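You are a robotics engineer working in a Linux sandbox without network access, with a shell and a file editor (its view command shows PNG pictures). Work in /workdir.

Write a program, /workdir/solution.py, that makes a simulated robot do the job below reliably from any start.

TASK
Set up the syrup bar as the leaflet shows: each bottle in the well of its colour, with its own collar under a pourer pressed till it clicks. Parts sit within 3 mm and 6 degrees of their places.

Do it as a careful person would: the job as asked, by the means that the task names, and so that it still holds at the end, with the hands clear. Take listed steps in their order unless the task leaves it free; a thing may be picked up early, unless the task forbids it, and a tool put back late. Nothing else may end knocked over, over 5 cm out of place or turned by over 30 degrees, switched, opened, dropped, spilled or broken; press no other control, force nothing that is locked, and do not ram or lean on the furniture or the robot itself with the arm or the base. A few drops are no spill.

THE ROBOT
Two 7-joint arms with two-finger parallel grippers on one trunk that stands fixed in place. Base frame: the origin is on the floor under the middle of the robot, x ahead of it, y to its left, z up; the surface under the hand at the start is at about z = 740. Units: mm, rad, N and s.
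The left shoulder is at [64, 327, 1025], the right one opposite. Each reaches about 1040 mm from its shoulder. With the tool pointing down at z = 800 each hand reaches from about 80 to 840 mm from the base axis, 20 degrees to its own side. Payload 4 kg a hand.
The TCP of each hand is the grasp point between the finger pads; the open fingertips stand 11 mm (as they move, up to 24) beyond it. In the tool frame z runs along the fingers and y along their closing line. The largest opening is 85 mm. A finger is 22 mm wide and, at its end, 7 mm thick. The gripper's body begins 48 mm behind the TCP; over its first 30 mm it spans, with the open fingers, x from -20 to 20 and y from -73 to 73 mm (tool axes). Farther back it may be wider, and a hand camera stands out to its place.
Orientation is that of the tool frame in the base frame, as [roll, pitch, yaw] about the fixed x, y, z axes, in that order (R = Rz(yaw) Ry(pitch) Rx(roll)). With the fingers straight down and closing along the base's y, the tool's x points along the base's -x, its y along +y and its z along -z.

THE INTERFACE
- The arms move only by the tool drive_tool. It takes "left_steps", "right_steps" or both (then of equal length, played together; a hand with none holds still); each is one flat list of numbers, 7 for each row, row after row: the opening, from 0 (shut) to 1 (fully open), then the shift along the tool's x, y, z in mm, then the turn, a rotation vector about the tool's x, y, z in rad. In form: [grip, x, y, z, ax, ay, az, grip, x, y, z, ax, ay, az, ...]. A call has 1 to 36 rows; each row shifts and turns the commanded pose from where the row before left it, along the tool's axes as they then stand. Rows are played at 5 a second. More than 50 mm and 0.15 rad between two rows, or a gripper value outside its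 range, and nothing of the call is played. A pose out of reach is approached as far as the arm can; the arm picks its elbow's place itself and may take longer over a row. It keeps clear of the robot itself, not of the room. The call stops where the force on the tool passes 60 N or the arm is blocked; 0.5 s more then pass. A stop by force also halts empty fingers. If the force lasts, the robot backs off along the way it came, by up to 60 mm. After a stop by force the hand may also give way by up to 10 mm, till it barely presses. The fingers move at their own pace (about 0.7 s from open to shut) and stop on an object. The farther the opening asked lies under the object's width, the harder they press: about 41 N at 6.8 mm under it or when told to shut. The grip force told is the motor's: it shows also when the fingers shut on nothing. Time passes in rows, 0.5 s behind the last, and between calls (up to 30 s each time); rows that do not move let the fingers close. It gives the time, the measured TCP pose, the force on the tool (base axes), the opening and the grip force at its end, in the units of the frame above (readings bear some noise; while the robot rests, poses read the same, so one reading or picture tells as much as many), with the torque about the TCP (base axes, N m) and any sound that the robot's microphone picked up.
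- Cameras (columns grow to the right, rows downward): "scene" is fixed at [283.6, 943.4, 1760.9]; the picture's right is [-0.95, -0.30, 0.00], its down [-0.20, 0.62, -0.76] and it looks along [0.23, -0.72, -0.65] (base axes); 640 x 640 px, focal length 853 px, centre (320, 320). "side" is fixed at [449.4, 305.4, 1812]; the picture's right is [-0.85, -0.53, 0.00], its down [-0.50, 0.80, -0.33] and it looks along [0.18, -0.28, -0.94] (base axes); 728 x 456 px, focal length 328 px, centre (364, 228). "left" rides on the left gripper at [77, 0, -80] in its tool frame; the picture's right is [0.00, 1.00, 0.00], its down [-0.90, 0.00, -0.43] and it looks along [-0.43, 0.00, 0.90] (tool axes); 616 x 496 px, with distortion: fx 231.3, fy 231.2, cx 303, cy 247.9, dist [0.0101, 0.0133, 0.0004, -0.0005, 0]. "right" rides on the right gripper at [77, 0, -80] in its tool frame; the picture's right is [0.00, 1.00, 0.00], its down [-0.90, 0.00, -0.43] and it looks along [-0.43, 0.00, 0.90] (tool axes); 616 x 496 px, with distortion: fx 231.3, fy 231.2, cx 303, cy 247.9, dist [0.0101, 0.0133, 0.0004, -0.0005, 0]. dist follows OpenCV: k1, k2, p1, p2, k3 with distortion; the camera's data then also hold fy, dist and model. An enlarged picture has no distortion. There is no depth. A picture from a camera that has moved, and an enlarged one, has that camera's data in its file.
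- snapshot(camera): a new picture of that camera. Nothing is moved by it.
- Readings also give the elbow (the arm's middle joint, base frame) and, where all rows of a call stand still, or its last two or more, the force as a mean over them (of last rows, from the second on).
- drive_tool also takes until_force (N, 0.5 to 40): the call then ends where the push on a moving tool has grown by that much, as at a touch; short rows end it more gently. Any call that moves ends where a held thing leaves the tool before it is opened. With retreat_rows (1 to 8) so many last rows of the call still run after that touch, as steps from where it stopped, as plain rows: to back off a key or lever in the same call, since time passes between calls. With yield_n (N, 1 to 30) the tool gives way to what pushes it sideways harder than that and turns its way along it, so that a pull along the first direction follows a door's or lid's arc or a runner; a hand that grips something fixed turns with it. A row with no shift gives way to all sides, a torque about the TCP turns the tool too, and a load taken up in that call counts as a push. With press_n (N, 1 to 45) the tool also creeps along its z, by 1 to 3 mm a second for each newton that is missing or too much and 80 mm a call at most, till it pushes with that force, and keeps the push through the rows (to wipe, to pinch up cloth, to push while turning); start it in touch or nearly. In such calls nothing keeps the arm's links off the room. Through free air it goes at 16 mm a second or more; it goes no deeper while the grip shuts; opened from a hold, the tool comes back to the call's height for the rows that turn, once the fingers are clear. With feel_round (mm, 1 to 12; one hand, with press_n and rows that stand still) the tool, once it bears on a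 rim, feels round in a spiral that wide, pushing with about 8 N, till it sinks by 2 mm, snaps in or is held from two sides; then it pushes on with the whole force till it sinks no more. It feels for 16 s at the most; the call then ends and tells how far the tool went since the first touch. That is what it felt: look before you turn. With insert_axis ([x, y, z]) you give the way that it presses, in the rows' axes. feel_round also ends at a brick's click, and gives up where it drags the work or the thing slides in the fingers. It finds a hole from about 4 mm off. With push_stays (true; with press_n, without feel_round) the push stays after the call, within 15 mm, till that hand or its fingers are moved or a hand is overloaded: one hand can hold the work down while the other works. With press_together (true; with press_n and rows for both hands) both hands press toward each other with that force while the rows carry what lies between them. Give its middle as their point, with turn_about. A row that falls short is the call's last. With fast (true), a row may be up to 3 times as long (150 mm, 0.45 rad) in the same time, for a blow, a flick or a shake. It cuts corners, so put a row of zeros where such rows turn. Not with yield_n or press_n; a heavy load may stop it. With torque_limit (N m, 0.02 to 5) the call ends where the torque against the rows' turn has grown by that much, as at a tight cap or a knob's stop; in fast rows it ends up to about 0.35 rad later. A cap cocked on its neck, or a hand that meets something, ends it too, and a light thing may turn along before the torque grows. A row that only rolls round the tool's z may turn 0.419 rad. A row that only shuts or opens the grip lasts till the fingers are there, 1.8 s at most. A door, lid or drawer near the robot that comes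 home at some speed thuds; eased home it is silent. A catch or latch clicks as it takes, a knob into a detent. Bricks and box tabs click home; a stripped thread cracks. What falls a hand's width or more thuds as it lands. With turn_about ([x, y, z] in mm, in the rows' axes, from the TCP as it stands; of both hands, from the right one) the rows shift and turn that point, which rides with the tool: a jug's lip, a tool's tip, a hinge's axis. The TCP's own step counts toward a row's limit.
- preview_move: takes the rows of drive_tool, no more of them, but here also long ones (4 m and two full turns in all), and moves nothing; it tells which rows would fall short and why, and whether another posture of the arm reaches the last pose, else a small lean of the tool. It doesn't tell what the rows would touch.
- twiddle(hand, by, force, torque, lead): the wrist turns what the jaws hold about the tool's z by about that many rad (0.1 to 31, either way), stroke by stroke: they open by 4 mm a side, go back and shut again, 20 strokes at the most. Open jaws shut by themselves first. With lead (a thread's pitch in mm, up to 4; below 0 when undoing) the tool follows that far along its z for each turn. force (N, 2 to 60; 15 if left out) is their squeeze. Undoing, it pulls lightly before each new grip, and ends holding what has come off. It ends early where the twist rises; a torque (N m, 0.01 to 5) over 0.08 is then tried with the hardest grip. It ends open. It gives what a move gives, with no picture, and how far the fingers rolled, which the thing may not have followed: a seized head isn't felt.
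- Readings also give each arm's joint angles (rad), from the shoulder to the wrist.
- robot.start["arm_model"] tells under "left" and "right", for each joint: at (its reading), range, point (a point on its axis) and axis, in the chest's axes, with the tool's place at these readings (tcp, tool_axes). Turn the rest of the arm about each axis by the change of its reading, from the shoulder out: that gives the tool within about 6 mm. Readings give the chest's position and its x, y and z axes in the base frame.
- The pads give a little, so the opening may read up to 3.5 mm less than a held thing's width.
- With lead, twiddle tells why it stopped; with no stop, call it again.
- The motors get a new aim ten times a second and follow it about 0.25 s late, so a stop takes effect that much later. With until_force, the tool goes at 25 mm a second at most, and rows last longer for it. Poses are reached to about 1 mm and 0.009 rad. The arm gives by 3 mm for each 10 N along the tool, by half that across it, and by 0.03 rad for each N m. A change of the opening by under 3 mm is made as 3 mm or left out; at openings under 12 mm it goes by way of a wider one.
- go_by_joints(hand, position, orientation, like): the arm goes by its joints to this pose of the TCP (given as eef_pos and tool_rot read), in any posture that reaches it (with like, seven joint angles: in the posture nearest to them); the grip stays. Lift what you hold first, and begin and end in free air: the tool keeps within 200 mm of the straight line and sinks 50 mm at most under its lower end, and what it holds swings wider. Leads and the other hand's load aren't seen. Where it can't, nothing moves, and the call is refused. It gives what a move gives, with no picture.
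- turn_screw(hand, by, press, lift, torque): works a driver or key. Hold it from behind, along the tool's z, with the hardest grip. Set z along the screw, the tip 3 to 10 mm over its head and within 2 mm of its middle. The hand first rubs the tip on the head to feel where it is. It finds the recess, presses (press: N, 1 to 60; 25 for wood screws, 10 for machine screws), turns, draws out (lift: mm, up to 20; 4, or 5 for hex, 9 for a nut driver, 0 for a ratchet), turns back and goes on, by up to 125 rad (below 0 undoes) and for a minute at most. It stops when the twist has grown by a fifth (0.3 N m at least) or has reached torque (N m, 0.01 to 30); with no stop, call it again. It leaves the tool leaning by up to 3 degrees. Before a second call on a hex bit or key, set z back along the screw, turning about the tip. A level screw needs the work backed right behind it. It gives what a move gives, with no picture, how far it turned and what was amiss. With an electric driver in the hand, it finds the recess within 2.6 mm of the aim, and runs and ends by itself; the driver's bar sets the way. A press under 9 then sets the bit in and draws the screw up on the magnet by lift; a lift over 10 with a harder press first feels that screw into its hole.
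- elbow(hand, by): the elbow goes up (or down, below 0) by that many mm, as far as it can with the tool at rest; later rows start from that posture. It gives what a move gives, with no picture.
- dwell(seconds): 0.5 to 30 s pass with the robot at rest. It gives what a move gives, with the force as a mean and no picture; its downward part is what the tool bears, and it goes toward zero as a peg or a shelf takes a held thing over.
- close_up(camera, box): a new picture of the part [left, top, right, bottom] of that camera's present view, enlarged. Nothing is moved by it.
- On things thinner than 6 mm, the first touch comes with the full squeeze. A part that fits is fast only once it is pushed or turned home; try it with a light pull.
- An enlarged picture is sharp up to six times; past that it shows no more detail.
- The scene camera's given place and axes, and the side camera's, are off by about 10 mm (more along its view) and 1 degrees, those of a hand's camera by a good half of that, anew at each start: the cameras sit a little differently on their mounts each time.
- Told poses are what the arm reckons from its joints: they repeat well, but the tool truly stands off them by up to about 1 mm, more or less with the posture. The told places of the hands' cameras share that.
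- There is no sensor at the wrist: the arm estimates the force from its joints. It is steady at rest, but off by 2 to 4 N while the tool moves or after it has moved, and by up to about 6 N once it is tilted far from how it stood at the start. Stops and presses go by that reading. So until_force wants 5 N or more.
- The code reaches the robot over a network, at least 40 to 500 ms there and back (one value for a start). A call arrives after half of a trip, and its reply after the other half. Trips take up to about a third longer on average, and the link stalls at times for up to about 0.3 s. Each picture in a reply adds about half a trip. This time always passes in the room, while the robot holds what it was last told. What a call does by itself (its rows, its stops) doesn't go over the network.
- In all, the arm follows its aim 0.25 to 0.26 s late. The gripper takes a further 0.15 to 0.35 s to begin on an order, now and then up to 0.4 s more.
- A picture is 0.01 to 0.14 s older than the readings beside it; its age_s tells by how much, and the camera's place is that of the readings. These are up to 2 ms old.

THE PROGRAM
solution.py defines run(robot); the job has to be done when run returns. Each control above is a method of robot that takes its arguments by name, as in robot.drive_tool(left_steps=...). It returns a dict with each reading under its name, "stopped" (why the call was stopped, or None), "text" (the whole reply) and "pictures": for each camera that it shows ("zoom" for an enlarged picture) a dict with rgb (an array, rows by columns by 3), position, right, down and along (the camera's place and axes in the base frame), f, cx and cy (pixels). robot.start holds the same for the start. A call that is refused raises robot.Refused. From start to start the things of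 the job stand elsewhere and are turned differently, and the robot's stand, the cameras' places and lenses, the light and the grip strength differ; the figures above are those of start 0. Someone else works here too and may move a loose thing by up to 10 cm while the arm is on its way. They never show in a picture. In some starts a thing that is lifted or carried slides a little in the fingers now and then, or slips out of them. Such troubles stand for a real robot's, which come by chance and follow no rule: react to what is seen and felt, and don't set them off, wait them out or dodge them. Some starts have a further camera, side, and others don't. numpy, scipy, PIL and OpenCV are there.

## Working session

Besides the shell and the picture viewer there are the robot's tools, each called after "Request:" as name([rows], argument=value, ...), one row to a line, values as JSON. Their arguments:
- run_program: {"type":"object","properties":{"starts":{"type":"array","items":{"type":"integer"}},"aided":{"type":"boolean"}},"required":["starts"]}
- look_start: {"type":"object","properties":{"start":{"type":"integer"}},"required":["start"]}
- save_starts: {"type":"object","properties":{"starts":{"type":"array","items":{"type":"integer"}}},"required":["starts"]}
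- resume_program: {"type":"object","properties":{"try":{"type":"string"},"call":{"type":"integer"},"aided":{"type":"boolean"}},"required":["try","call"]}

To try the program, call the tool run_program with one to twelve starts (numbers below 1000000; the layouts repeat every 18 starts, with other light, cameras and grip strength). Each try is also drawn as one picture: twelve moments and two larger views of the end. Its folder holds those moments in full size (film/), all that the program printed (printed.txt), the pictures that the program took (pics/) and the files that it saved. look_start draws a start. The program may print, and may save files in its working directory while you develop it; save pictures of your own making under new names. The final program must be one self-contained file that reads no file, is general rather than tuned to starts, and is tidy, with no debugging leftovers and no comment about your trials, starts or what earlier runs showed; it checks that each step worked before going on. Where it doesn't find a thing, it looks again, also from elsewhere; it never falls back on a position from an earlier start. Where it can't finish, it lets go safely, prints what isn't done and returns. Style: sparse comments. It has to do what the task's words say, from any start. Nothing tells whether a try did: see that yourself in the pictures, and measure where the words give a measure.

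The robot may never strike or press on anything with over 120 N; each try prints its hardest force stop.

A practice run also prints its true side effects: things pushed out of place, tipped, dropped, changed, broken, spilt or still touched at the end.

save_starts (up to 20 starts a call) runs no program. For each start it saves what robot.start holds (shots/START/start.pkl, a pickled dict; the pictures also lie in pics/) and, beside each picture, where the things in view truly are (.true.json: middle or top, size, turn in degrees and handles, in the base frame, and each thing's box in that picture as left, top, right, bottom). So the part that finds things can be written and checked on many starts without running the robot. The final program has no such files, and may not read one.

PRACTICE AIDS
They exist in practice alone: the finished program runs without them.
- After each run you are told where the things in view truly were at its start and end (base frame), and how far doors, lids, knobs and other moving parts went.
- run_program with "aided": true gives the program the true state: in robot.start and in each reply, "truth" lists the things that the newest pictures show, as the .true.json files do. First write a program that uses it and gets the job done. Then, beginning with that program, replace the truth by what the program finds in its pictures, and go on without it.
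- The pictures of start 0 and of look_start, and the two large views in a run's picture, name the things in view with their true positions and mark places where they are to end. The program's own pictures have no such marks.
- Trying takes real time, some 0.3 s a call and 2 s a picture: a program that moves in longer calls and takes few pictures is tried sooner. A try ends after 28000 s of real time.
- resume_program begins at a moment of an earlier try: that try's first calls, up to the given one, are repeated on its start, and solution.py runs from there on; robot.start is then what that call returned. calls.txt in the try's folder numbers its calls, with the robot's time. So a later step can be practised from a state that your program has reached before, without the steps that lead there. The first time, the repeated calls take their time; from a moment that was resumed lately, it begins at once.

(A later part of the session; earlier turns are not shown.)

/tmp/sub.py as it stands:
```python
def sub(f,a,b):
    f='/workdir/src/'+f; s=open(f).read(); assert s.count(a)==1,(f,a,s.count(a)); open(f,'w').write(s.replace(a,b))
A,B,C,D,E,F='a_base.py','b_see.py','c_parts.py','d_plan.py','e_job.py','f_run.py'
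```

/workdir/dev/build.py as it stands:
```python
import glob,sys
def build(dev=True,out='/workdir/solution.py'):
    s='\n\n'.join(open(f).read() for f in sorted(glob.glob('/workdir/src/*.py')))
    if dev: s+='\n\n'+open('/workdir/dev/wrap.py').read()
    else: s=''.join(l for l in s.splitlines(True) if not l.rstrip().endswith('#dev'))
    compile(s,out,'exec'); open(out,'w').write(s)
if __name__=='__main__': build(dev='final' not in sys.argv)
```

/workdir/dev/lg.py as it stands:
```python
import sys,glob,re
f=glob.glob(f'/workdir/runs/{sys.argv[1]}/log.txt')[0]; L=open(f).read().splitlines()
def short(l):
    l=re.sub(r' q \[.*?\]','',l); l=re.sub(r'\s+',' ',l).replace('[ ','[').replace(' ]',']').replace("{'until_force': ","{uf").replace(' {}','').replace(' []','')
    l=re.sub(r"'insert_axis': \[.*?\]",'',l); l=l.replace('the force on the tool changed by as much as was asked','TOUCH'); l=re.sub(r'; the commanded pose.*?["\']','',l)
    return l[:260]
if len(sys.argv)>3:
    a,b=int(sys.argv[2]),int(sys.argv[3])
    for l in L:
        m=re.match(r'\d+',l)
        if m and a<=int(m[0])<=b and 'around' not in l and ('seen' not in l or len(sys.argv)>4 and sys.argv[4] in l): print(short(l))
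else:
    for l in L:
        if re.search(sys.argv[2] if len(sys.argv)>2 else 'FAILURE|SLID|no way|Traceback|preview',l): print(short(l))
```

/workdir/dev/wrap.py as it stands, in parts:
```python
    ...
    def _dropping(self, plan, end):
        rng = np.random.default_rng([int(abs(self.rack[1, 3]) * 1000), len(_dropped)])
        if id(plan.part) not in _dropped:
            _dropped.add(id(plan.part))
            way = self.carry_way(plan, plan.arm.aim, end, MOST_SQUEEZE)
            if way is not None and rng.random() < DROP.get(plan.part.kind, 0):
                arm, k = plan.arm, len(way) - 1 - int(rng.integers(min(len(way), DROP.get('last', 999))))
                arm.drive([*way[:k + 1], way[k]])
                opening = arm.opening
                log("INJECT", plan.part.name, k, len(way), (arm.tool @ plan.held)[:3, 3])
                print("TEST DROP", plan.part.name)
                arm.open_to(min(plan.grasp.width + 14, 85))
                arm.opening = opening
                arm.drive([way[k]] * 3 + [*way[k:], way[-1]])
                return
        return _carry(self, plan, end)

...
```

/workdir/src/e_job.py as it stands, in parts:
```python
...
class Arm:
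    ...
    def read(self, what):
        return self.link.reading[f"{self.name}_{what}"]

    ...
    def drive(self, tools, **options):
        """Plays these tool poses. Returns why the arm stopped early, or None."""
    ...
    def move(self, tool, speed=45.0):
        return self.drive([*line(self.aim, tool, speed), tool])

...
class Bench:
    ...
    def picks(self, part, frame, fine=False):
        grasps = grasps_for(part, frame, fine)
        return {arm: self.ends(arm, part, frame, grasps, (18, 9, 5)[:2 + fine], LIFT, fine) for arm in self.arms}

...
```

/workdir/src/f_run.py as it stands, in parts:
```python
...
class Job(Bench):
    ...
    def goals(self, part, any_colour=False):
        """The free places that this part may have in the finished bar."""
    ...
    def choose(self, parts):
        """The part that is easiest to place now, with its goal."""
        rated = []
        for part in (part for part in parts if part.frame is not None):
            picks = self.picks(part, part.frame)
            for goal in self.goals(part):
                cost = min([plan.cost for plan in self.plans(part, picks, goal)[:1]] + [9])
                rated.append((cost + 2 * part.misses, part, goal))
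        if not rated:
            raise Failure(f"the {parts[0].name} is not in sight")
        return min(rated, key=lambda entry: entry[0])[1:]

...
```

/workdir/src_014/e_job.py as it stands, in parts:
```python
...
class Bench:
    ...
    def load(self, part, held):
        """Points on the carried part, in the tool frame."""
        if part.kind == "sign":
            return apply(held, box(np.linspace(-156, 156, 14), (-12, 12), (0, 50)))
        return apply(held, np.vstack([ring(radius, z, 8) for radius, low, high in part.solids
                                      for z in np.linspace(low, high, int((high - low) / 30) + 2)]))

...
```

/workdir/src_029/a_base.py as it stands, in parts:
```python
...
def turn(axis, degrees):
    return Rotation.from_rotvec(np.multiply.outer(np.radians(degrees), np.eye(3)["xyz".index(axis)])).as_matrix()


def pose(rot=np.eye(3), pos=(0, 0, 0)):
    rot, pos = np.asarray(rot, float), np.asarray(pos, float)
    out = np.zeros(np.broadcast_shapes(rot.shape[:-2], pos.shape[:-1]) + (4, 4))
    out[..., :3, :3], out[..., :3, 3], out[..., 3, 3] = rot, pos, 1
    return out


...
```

View /workdir/v/m.png

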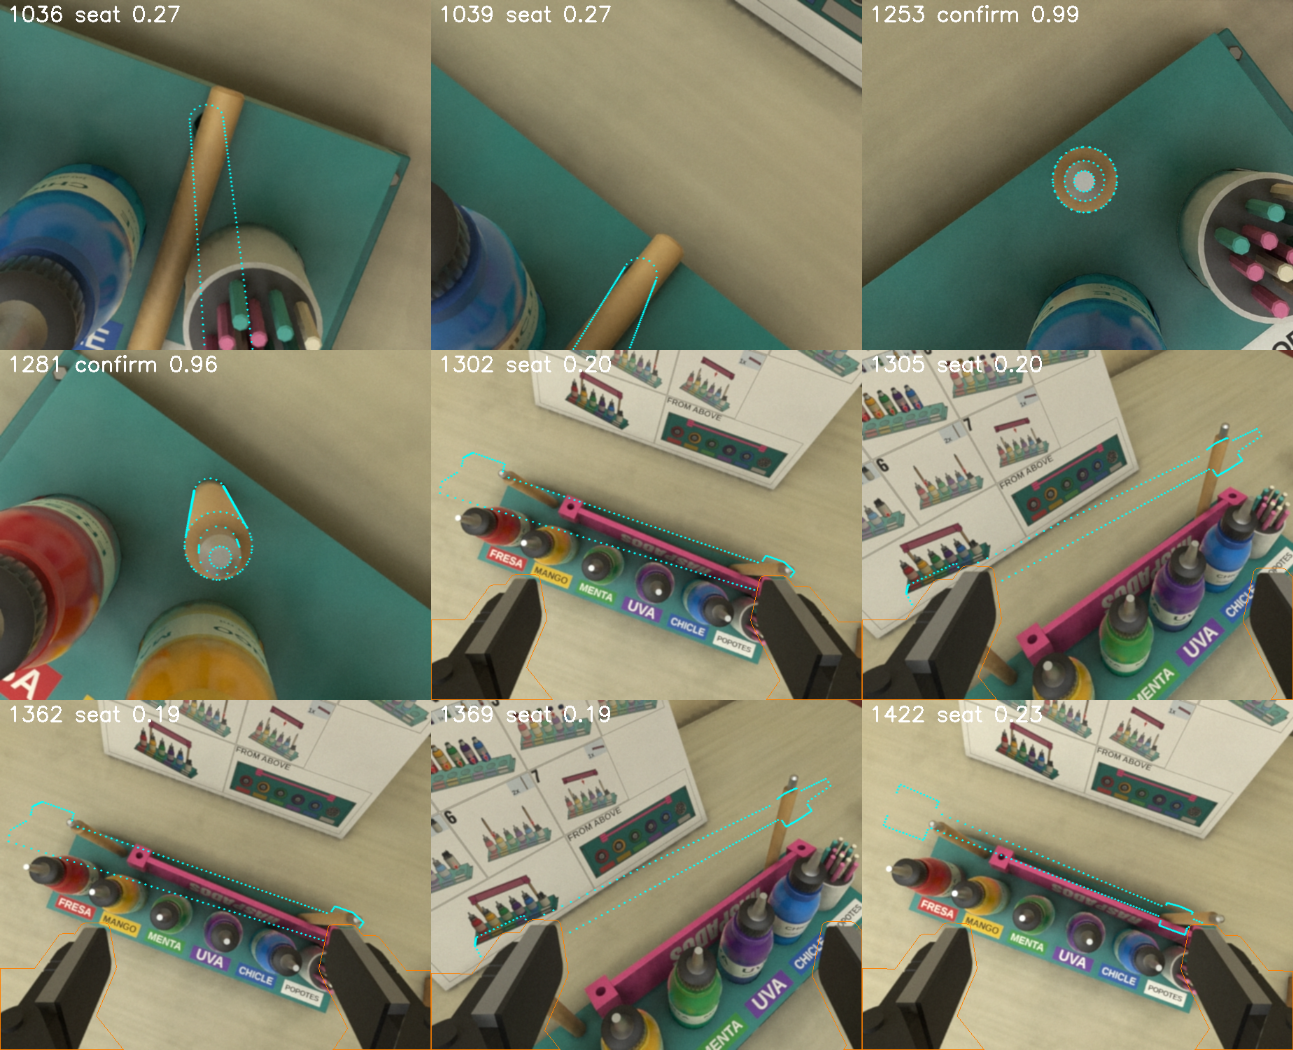

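```bash
cd /workdir/dev; python3 - <<'EOF'
exec(open('/tmp/sub.py').read())
sub(F,'''        """The part that is easiest to place now, with its goal."""
''','''        """The part that is easiest to place now, with its goal. One that lies on the rack goes first."""
''')
sub(F,'''            picks = self.picks(part, part.frame)
            for goal in self.goals(part):''','''            picks, on_rack = self.picks(part, part.frame), part.perched or part.frame[2, 3] > self.table + 30
            for goal in self.goals(part):''')
sub(F,"rated.append((cost + 2 * part.misses, part, goal))","rated.append((cost + 2 * part.misses - 6 * on_rack, part, goal))")
s=open('wrap.py').read()
s=s.replace("""                arm.drive([*way[:k + 1], way[k]])
""","""                if "first" in DROP:
                    k = int(rng.integers(min(len(way), DROP["first"])))
                arm.drive([*way[:k + 1], way[k]])
                if "topple" in DROP:
                    held = arm.tool @ plan.held
                    arm.move(held @ pose(pos=(0, 0, 41)) @ pose(turn("x", DROP["topple"])) @ pose(pos=(0, 0, -41)) @ np.linalg.inv(plan.held))
""")
open('wrap.py','w').write(s)
EOF
echo '{"sign":1,"first":3,"topple":25}' > inject.txt; python3 build.py; python3 - <<'EOF'
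import pickle,glob
for n in ('026_start37','026_start42','026_start43','026_start45','026_start52','032_start7','033_start2'):
    s=pickle.load(open(f'/workdir/runs/{n}/state.pkl','rb'))
    c=[c for c,p in sorted(s['points'].items()) if all(x['placed'] for x in p['parts'][:-1])][0]; f=s['points'][c]['parts'][-1]['frame']
    print(n,c,f[:2,3].round(),f[:2,0].round(1))
EOF
```

```text
026_start37 543 [ 795. -148.] [0.2 1. ]
026_start42 503 [ 684. -375.] [1. 0.]
026_start43 646 [ 584. -522.] [-1.   0.1]
026_start45 544 [ 707. -402.] [1.  0.1]
026_start52 662 [ 611. -344.] [-1.   0.1]
032_start7 886 [ 586. -521.] [-1.   0.1]
033_start2 1281 [ 783. -336.] [1.  0.3]
```

```bash
cd /workdir/dev; echo "026_start42 503" > resume.txt
```

```text
(no output)
```

Request:
resume_program(try="026_start42", call=503, aided=true)

```text
start 42: the program ran to its end; ended at 955 s after 90 calls; force stops 0; side effects: none; picture: runs/034_start42/film.png
truly, at the start (base frame, mm): red syrup bottle middle [729.0, 435.0, 814.0], turned 85.0 degrees; red collar middle [565.0, -198.0, 746.0], turned -50.0 degrees; yellow syrup bottle middle [814.0, 243.0, 814.0], turned -136.0 degrees; yellow collar middle [841.0, 53.0, 746.0], turned -149.0 degrees; green syrup bottle middle [529.0, 278.0, 814.0], turned -96.0 degrees; green collar middle [542.0, -63.0, 746.0], turned -119.0 degrees; purple syrup bottle middle [661.0, 266.0, 814.0], turned -125.0 degrees; purple collar middle [821.0, -7.0, 746.0], turned 172.0 degrees; blue syrup bottle middle [537.0, 196.0, 814.0], turned -106.0 degrees; blue collar middle [813.0, -179.0, 746.0], turned 63.0 degrees; white straw cup middle [377.0, 51.0, 800.0], turned -39.0 degrees; sign post middle [547.0, -461.0,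 844.0], turned -92.0 degrees; sign post middle [613.0, -463.0, 844.0], turned -92.0 degrees; pink sign middle [684.0, -375.0, 765.0], turned 3.0 degrees; black pourer middle [762.0, 337.0, 756.0], turned 4.0 degrees; black pourer middle [539.0, 33.0, 756.0], turned 6.0 degrees
truly, at the end (base frame, mm): red syrup bottle middle [681.0, 130.0, 820.0], turned 73.0 degrees; red collar middle [681.0, 130.0, 874.0], turned -26.0 degrees; yellow syrup bottle middle [680.0, 57.0, 820.0], turned -148.0 degrees; yellow collar middle [680.0, 58.0, 874.0], turned -136.0 degrees; green syrup bottle middle [680.0, -14.0, 820.0], turned -108.0 degrees; green collar middle [680.0, -14.0, 874.0], turned -118.0 degrees; purple syrup bottle middle [680.0, -86.0, 820.0], turned -149.0 degrees; purple collar middle [681.0, -86.0, 874.0], turned -175.0 degrees; blue syrup bottle middle [680.0, -158.0, 820.0], turned -131.0 degrees; blue collar middle [680.0, -158.0, 874.0], turned 61.0 degrees; white straw cup middle [681.0, -230.0, 806.0], turned -39.0 degrees; sign post middle [736.0, 94.0, 850.0], turned -91.0 degrees; sign post middle [736.0, -194.0, 850.0], turned -68.0 degrees; pink sign middle [736.0, -50.0, 961.0], turned -90.0 degrees; black pourer middle [680.0, -14.0, 906.0], turned 177.0 degrees; black pourer middle [680.0, 57.0, 906.0], turned -156.0 degrees
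TEST DROP sign
Looking again: the sign slipped out.
The syrup bar is set up.
calls 593 clock 954.6 real 142 surveys 2
```

```bash
cd /workdir/dev; python3 lg.py 034_start42 "INJECT|seen sign|plan sign|inspect|in hand|confirm|remaining" | cut -c1-200;  echo '{"sign":1,"first":3,"topple":60}' > inject.txt
```

```text
503 plan sign right 4.63 relay pick [684.1 -374.6 789.4] [3. 0. -0.] 26.0 place [420. -40. 789.4] [0. 0. -0.] 20.0
509 inspect sign [0.1 0.1 0.] 0.1 0.88 colour 1 at [684.2 -374.5 740.4]
516 INJECT sign 2 15 [636.7 -298.6 853.7]
566 seen sign [(0.71, 637.5, -299.7, 1), (0.32, 637.0, -286.7, 0), (0.26, 639.3, -335.3, 0)]
566 plan sign left 2.86 direct pick [587.9 -301.9 787.7] [2. 57. -0.] 26.0 place [735.7 -0.2 983.7] [-90. 57. -0.] 20.0
572 inspect sign [0.5 -0.8 0.] 0.2 0.9 colour 1 at [638. -300.5 740.4]
579 in hand [0.5 0.1 0.1] 0.2 0.87 loose [1. 0.1 0.3] 0.2 0.89 
581 remaining 0.1 0.1
589 confirm sign [0.6 -0.3 0.1] 0.1 0.87
```

Request:
resume_program(try="026_start42", call=503, aided=true)

```text
start 42: the program ran to its end; ended at 955 s after 89 calls; force stops 0; side effects: none; picture: runs/035_start42/film.png
truly, at the start (base frame, mm): red syrup bottle middle [729.0, 435.0, 814.0], turned 85.0 degrees; red collar middle [565.0, -198.0, 746.0], turned -50.0 degrees; yellow syrup bottle middle [814.0, 243.0, 814.0], turned -136.0 degrees; yellow collar middle [841.0, 53.0, 746.0], turned -149.0 degrees; green syrup bottle middle [529.0, 278.0, 814.0], turned -96.0 degrees; green collar middle [542.0, -63.0, 746.0], turned -119.0 degrees; purple syrup bottle middle [661.0, 266.0, 814.0], turned -125.0 degrees; purple collar middle [821.0, -7.0, 746.0], turned 172.0 degrees; blue syrup bottle middle [537.0, 196.0,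 814.0], turned -106.0 degrees; blue collar middle [813.0, -179.0, 746.0], turned 63.0 degrees; white straw cup middle [377.0, 51.0, 800.0], turned -39.0 degrees; sign post middle [547.0, -461.0, 844.0], turned -92.0 degrees; sign post middle [613.0, -463.0, 844.0], turned -92.0 degrees; pink sign middle [684.0, -375.0, 765.0], turned 3.0 degrees; black pourer middle [762.0, 337.0, 756.0], turned 4.0 degrees; black pourer middle [539.0, 33.0, 756.0], turned 6.0 degrees
truly, at the end (base frame, mm): red syrup bottle middle [681.0, 130.0, 820.0], turned 73.0 degrees; red collar middle [681.0, 130.0, 874.0], turned -26.0 degrees; yellow syrup bottle middle [680.0, 57.0, 820.0], turned -148.0 degrees; yellow collar middle [680.0, 58.0, 874.0], turned -136.0 degrees; green syrup bottle middle [680.0, -14.0, 820.0], turned -108.0 degrees; green collar middle [680.0, -14.0, 874.0], turned -118.0 degrees; purple syrup bottle middle [680.0, -86.0, 820.0], turned -149.0 degrees; purple collar middle [681.0, -86.0, 874.0], turned -175.0 degrees; blue syrup bottle middle [680.0, -158.0, 820.0], turned -131.0 degrees; blue collar middle [680.0, -158.0, 874.0], turned 61.0 degrees; white straw cup middle [681.0, -230.0, 806.0], turned -39.0 degrees; sign post middle [736.0, 94.0, 850.0], turned -91.0 degrees; sign post middle [736.0, -194.0, 850.0], turned -68.0 degrees; pink sign middle [736.0, -50.0, 961.0], turned -90.0 degrees; black pourer middle [680.0, -14.0, 906.0], turned 177.0 degrees; black pourer middle [680.0, 57.0, 906.0], turned -156.0 degrees
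TEST DROP sign
Looking again: the sign slipped out.
The syrup bar is set up.
calls 592 clock 955.1 real 135 surveys 2
```

```bash
cd /workdir/dev; python3 lg.py 035_start42 "INJECT|seen sign" | cut -c1-200; sed -i 's/arm.open_to(min(plan.grasp.width + 14, 85))/arm.open_to(85 if "topple" in DROP else min(plan.grasp.width + 14, 85))/' wrap.py; echo '{"sign":1,"first":3,"topple":-80}' > inject.txt; python3 build.py
```

```text
516 INJECT sign 2 15 [636.9 -279.9 869.7]
566 seen sign [(0.73, 638.1, -305.9, 1), (0.35, 639.1, -293.5, 0), (0.26, 635.4, -339.8, 0)]
```

Request:
resume_program(try="026_start42", call=503, aided=true)

```text
start 42: the program ran to its end; ended at 1003 s after 112 calls; force stops 0; side effects: none; picture: runs/036_start42/film.png
truly, at the start (base frame, mm): red syrup bottle middle [729.0, 435.0, 814.0], turned 85.0 degrees; red collar middle [565.0, -198.0, 746.0], turned -50.0 degrees; yellow syrup bottle middle [814.0, 243.0, 814.0], turned -136.0 degrees; yellow collar middle [841.0, 53.0, 746.0], turned -149.0 degrees; green syrup bottle middle [529.0, 278.0, 814.0], turned -96.0 degrees; green collar middle [542.0, -63.0, 746.0], turned -119.0 degrees; purple syrup bottle middle [661.0, 266.0, 814.0], turned -125.0 degrees; purple collar middle [821.0, -7.0, 746.0], turned 172.0 degrees; blue syrup bottle middle [537.0, 196.0, 814.0], turned -106.0 degrees; blue collar middle [813.0, -179.0, 746.0], turned 63.0 degrees; white straw cup middle [377.0, 51.0, 800.0], turned -39.0 degrees; sign post middle [547.0, -461.0, 844.0], turned -92.0 degrees; sign post middle [613.0, -463.0, 844.0], turned -92.0 degrees; pink sign middle [684.0, -375.0, 765.0], turned 3.0 degrees; black pourer middle [762.0, 337.0, 756.0],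 turned 4.0 degrees; black pourer middle [539.0, 33.0, 756.0], turned 6.0 degrees
truly, at the end (base frame, mm): red syrup bottle middle [681.0, 130.0, 820.0], turned 73.0 degrees; red collar middle [681.0, 130.0, 874.0], turned -26.0 degrees; yellow syrup bottle middle [680.0, 57.0, 820.0], turned -148.0 degrees; yellow collar middle [680.0, 58.0, 874.0], turned -136.0 degrees; green syrup bottle middle [680.0, -14.0, 820.0], turned -108.0 degrees; green collar middle [680.0, -14.0, 874.0], turned -118.0 degrees; purple syrup bottle middle [680.0, -86.0, 820.0], turned -149.0 degrees; purple collar middle [681.0, -86.0, 874.0], turned -175.0 degrees; blue syrup bottle middle [681.0, -159.0, 820.0], turned -131.0 degrees; blue collar middle [681.0, -159.0, 874.0], turned 61.0 degrees; white straw cup middle [681.0, -230.0, 806.0], turned -39.0 degrees; sign post middle [736.0, 94.0, 850.0], turned -91.0 degrees; sign post middle [736.0, -194.0, 850.0], turned -67.0 degrees; pink sign middle [736.0, -51.0, 961.0], turned 90.0 degrees; black pourer middle [680.0, -14.0, 906.0], turned 177.0 degrees; black pourer middle [680.0, 57.0, 906.0], turned -156.0 degrees
TEST DROP sign
Looking again: the sign slipped out.
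The syrup bar is set up.
calls 615 clock 1002.5 real 177 surveys 2
```

```bash
cd /workdir; ls; ls dev; cat dev/inject.txt; cat dev/resume.txt; cd dev; python3 lg.py 036_start42 "INJECT|seen sign|plan sign|in hand" | tail -30
```

```text
dev
pics
runs
shots
show.py
solution.py
src
src_014
src_017
src_021
src_025
src_029
start0
v
__pycache__
build.py
cal.pkl
col.py
ev.py
ex.py
found0.pkl
found1.pkl
found10.pkl
found11.pkl
found12.pkl
found13.pkl
found14.pkl
found15.pkl
found16.pkl
found17.pkl
found2.pkl
found3.pkl
found4.pkl
found5.pkl
found6.pkl
found7.pkl
found8.pkl
found9.pkl
g.py
g2.py
inject.txt
kin.py
lg.py
lib.py
m.py
mc.py
pv.py
rackfit.py
resume.txt
sim.py
st.py
sv.py
t1.py
t10.py
t11.py
t12.py
t13.py
t14.py
t15.py
t16.py
t17.py
t18.py
t19.py
t2.py
t20.py
t21.py
t22.py
t23.py
t24.py
t25.py
t26.py
t27.py
t28.py
t29.py
t3.py
t30.py
t31.py
t32.py
t33.py
t34.py
t35.py
t36.py
t37.py
t38.py
t39.py
t4.py
t40.py
t41.py
t42.py
t43.py
t5.py
t6.py
t7.py
t8.py
t9.py
wrap.py
{"sign":1,"first":3,"topple":-80}
026_start42 503
503 plan sign right 4.63 relay pick [684.1 -374.6 789.4] [3. 0. -0.] 26.0 place [420. -40. 789.4] [0. 0. -0.] 20.0
516 INJECT sign 2 15 [644. -352.4 892.9]
566 seen sign [(0.7, 642.0, -366.9, 0), (0.39, 642.0, -379.6, 1), (0.36, 644.0, -413.8, 0)]
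566 plan sign right 5.7 relay pick [499. -402.3 781.8] [-88. -49. -0.] 42.0 place [544. -190.7 763.1] [90. 59. -0.] 36.0
582 in hand [-0.8 -0.2 0.4] 0.2 0.86 loose [-1.5 -0.2 2.1] 0.5 0.98 SLID
587 plan sign left 3.36 direct pick [390.6 -160. 789.2] [-0. 50. -0.] 26.0 place [735.7 -40.6 985.2] [-90. 50. -0.] 20.0
602 in hand [0.1 0. -0.1] 0.1 0.85 loose [0.3 0. 1.4] 0.1 0.87 
```

```bash
cd /workdir; cat dev/build.py; wc src/*.py; cat src/a_base.py
```

```text
import glob,sys
def build(dev=True,out='/workdir/solution.py'):
    s='\n\n'.join(open(f).read() for f in sorted(glob.glob('/workdir/src/*.py')))
    if dev: s+='\n\n'+open('/workdir/dev/wrap.py').read()
    else: s=''.join(l for l in s.splitlines(True) if not l.rstrip().endswith('#dev'))
    compile(s,out,'exec'); open(out,'w').write(s)
if __name__=='__main__': build(dev='final' not in sys.argv)
   75   315  2340 src/a_base.py
  241  1624 12423 src/b_see.py
  312  2199 18108 src/c_parts.py
  312  2319 16776 src/d_plan.py
  291  1681 14838 src/e_job.py
  588  3560 31660 src/f_run.py
 1819 11698 96145 total
"""Sets up the syrup bar: bottles, collars, pourers, straw cup, posts and sign, in this order."""
from itertools import chain, product

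import cv2
import numpy as np
from scipy.ndimage import gaussian_filter1d, map_coordinates
from scipy.optimize import linear_sum_assignment
from scipy.spatial.transform import Rotation

UP = np.array([0.0, 0.0, 1.0])
TABLE = 740.0
FLAVOURS = ("red", "yellow", "green", "purple", "blue")

# In the rack's frame: origin on the table amid the wells, x toward the post holes.
RACK_TOP, WELL_FLOOR, BLOCK_TOP = 35.0, 6.0, 30.0
RACK_FRONT, RACK_BACK, RACK_END = -61.8, 71.8, 221.8
TABLE_FRONT, TABLE_BACK, TABLE_END = -470.0, 320.0, 650.0
WELLS = np.array([[0.0, (2.5 - i) * 72] for i in range(6)])
HOLES = np.array([[56.0, 144.0], [56.0, -144.0]])


def unit(v):
    return v / np.maximum(np.linalg.norm(v, axis=-1, keepdims=True), 1e-9)


def dot(a, b):
    return (a * b).sum(-1)


def turn(axis, degrees):
    return Rotation.from_rotvec(np.multiply.outer(np.radians(degrees), np.eye(3)["xyz".index(axis)])).as_matrix()


def pose(rot=np.eye(3), pos=(0, 0, 0)):
    rot, pos = np.asarray(rot, float), np.asarray(pos, float)
    out = np.zeros(np.broadcast_shapes(rot.shape[:-2], pos.shape[:-1]) + (4, 4))
    out[..., :3, :3], out[..., :3, 3], out[..., 3, 3] = rot, pos, 1
    return out


def shifted(frame, by):
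    out = frame.copy()
    out[..., :3, 3] += by
    return out


def apply(frame, points):
    return np.asarray(points, float) @ np.swapaxes(frame[..., :3, :3], -1, -2) + (
        frame[..., None, :3, 3] if frame.ndim > 2 else frame[:3, 3])


def angle_between(a, b):
    return np.degrees(np.arccos(np.clip((dot(a[..., :3, :3], b[..., :3, :3]).sum(-1) - 1) / 2, -1, 1)))


def angle_about(a, b, axis):
    return np.degrees(np.arctan2(dot(np.cross(a, b), axis), dot(a, b)))


def ring(radius, z, count=32):
    t = np.arange(count) * 2 * np.pi / count
    return np.c_[radius * np.cos(t), radius * np.sin(t), np.full(count, float(z))]


def lathe(*profile):
    return np.vstack([ring(radius, z) for radius, z in profile])


def box(xs, ys, zs):
    return np.array([[x, y, z] for x in xs for y in ys for z in zs], float)


def tip_reach(gap):
    """How far the fingertips stand beyond the TCP at this opening."""
    return 24 - 51.4 * (1 - np.sqrt(1 - ((gap / 2 - 4.5) / 57.15) ** 2))
```

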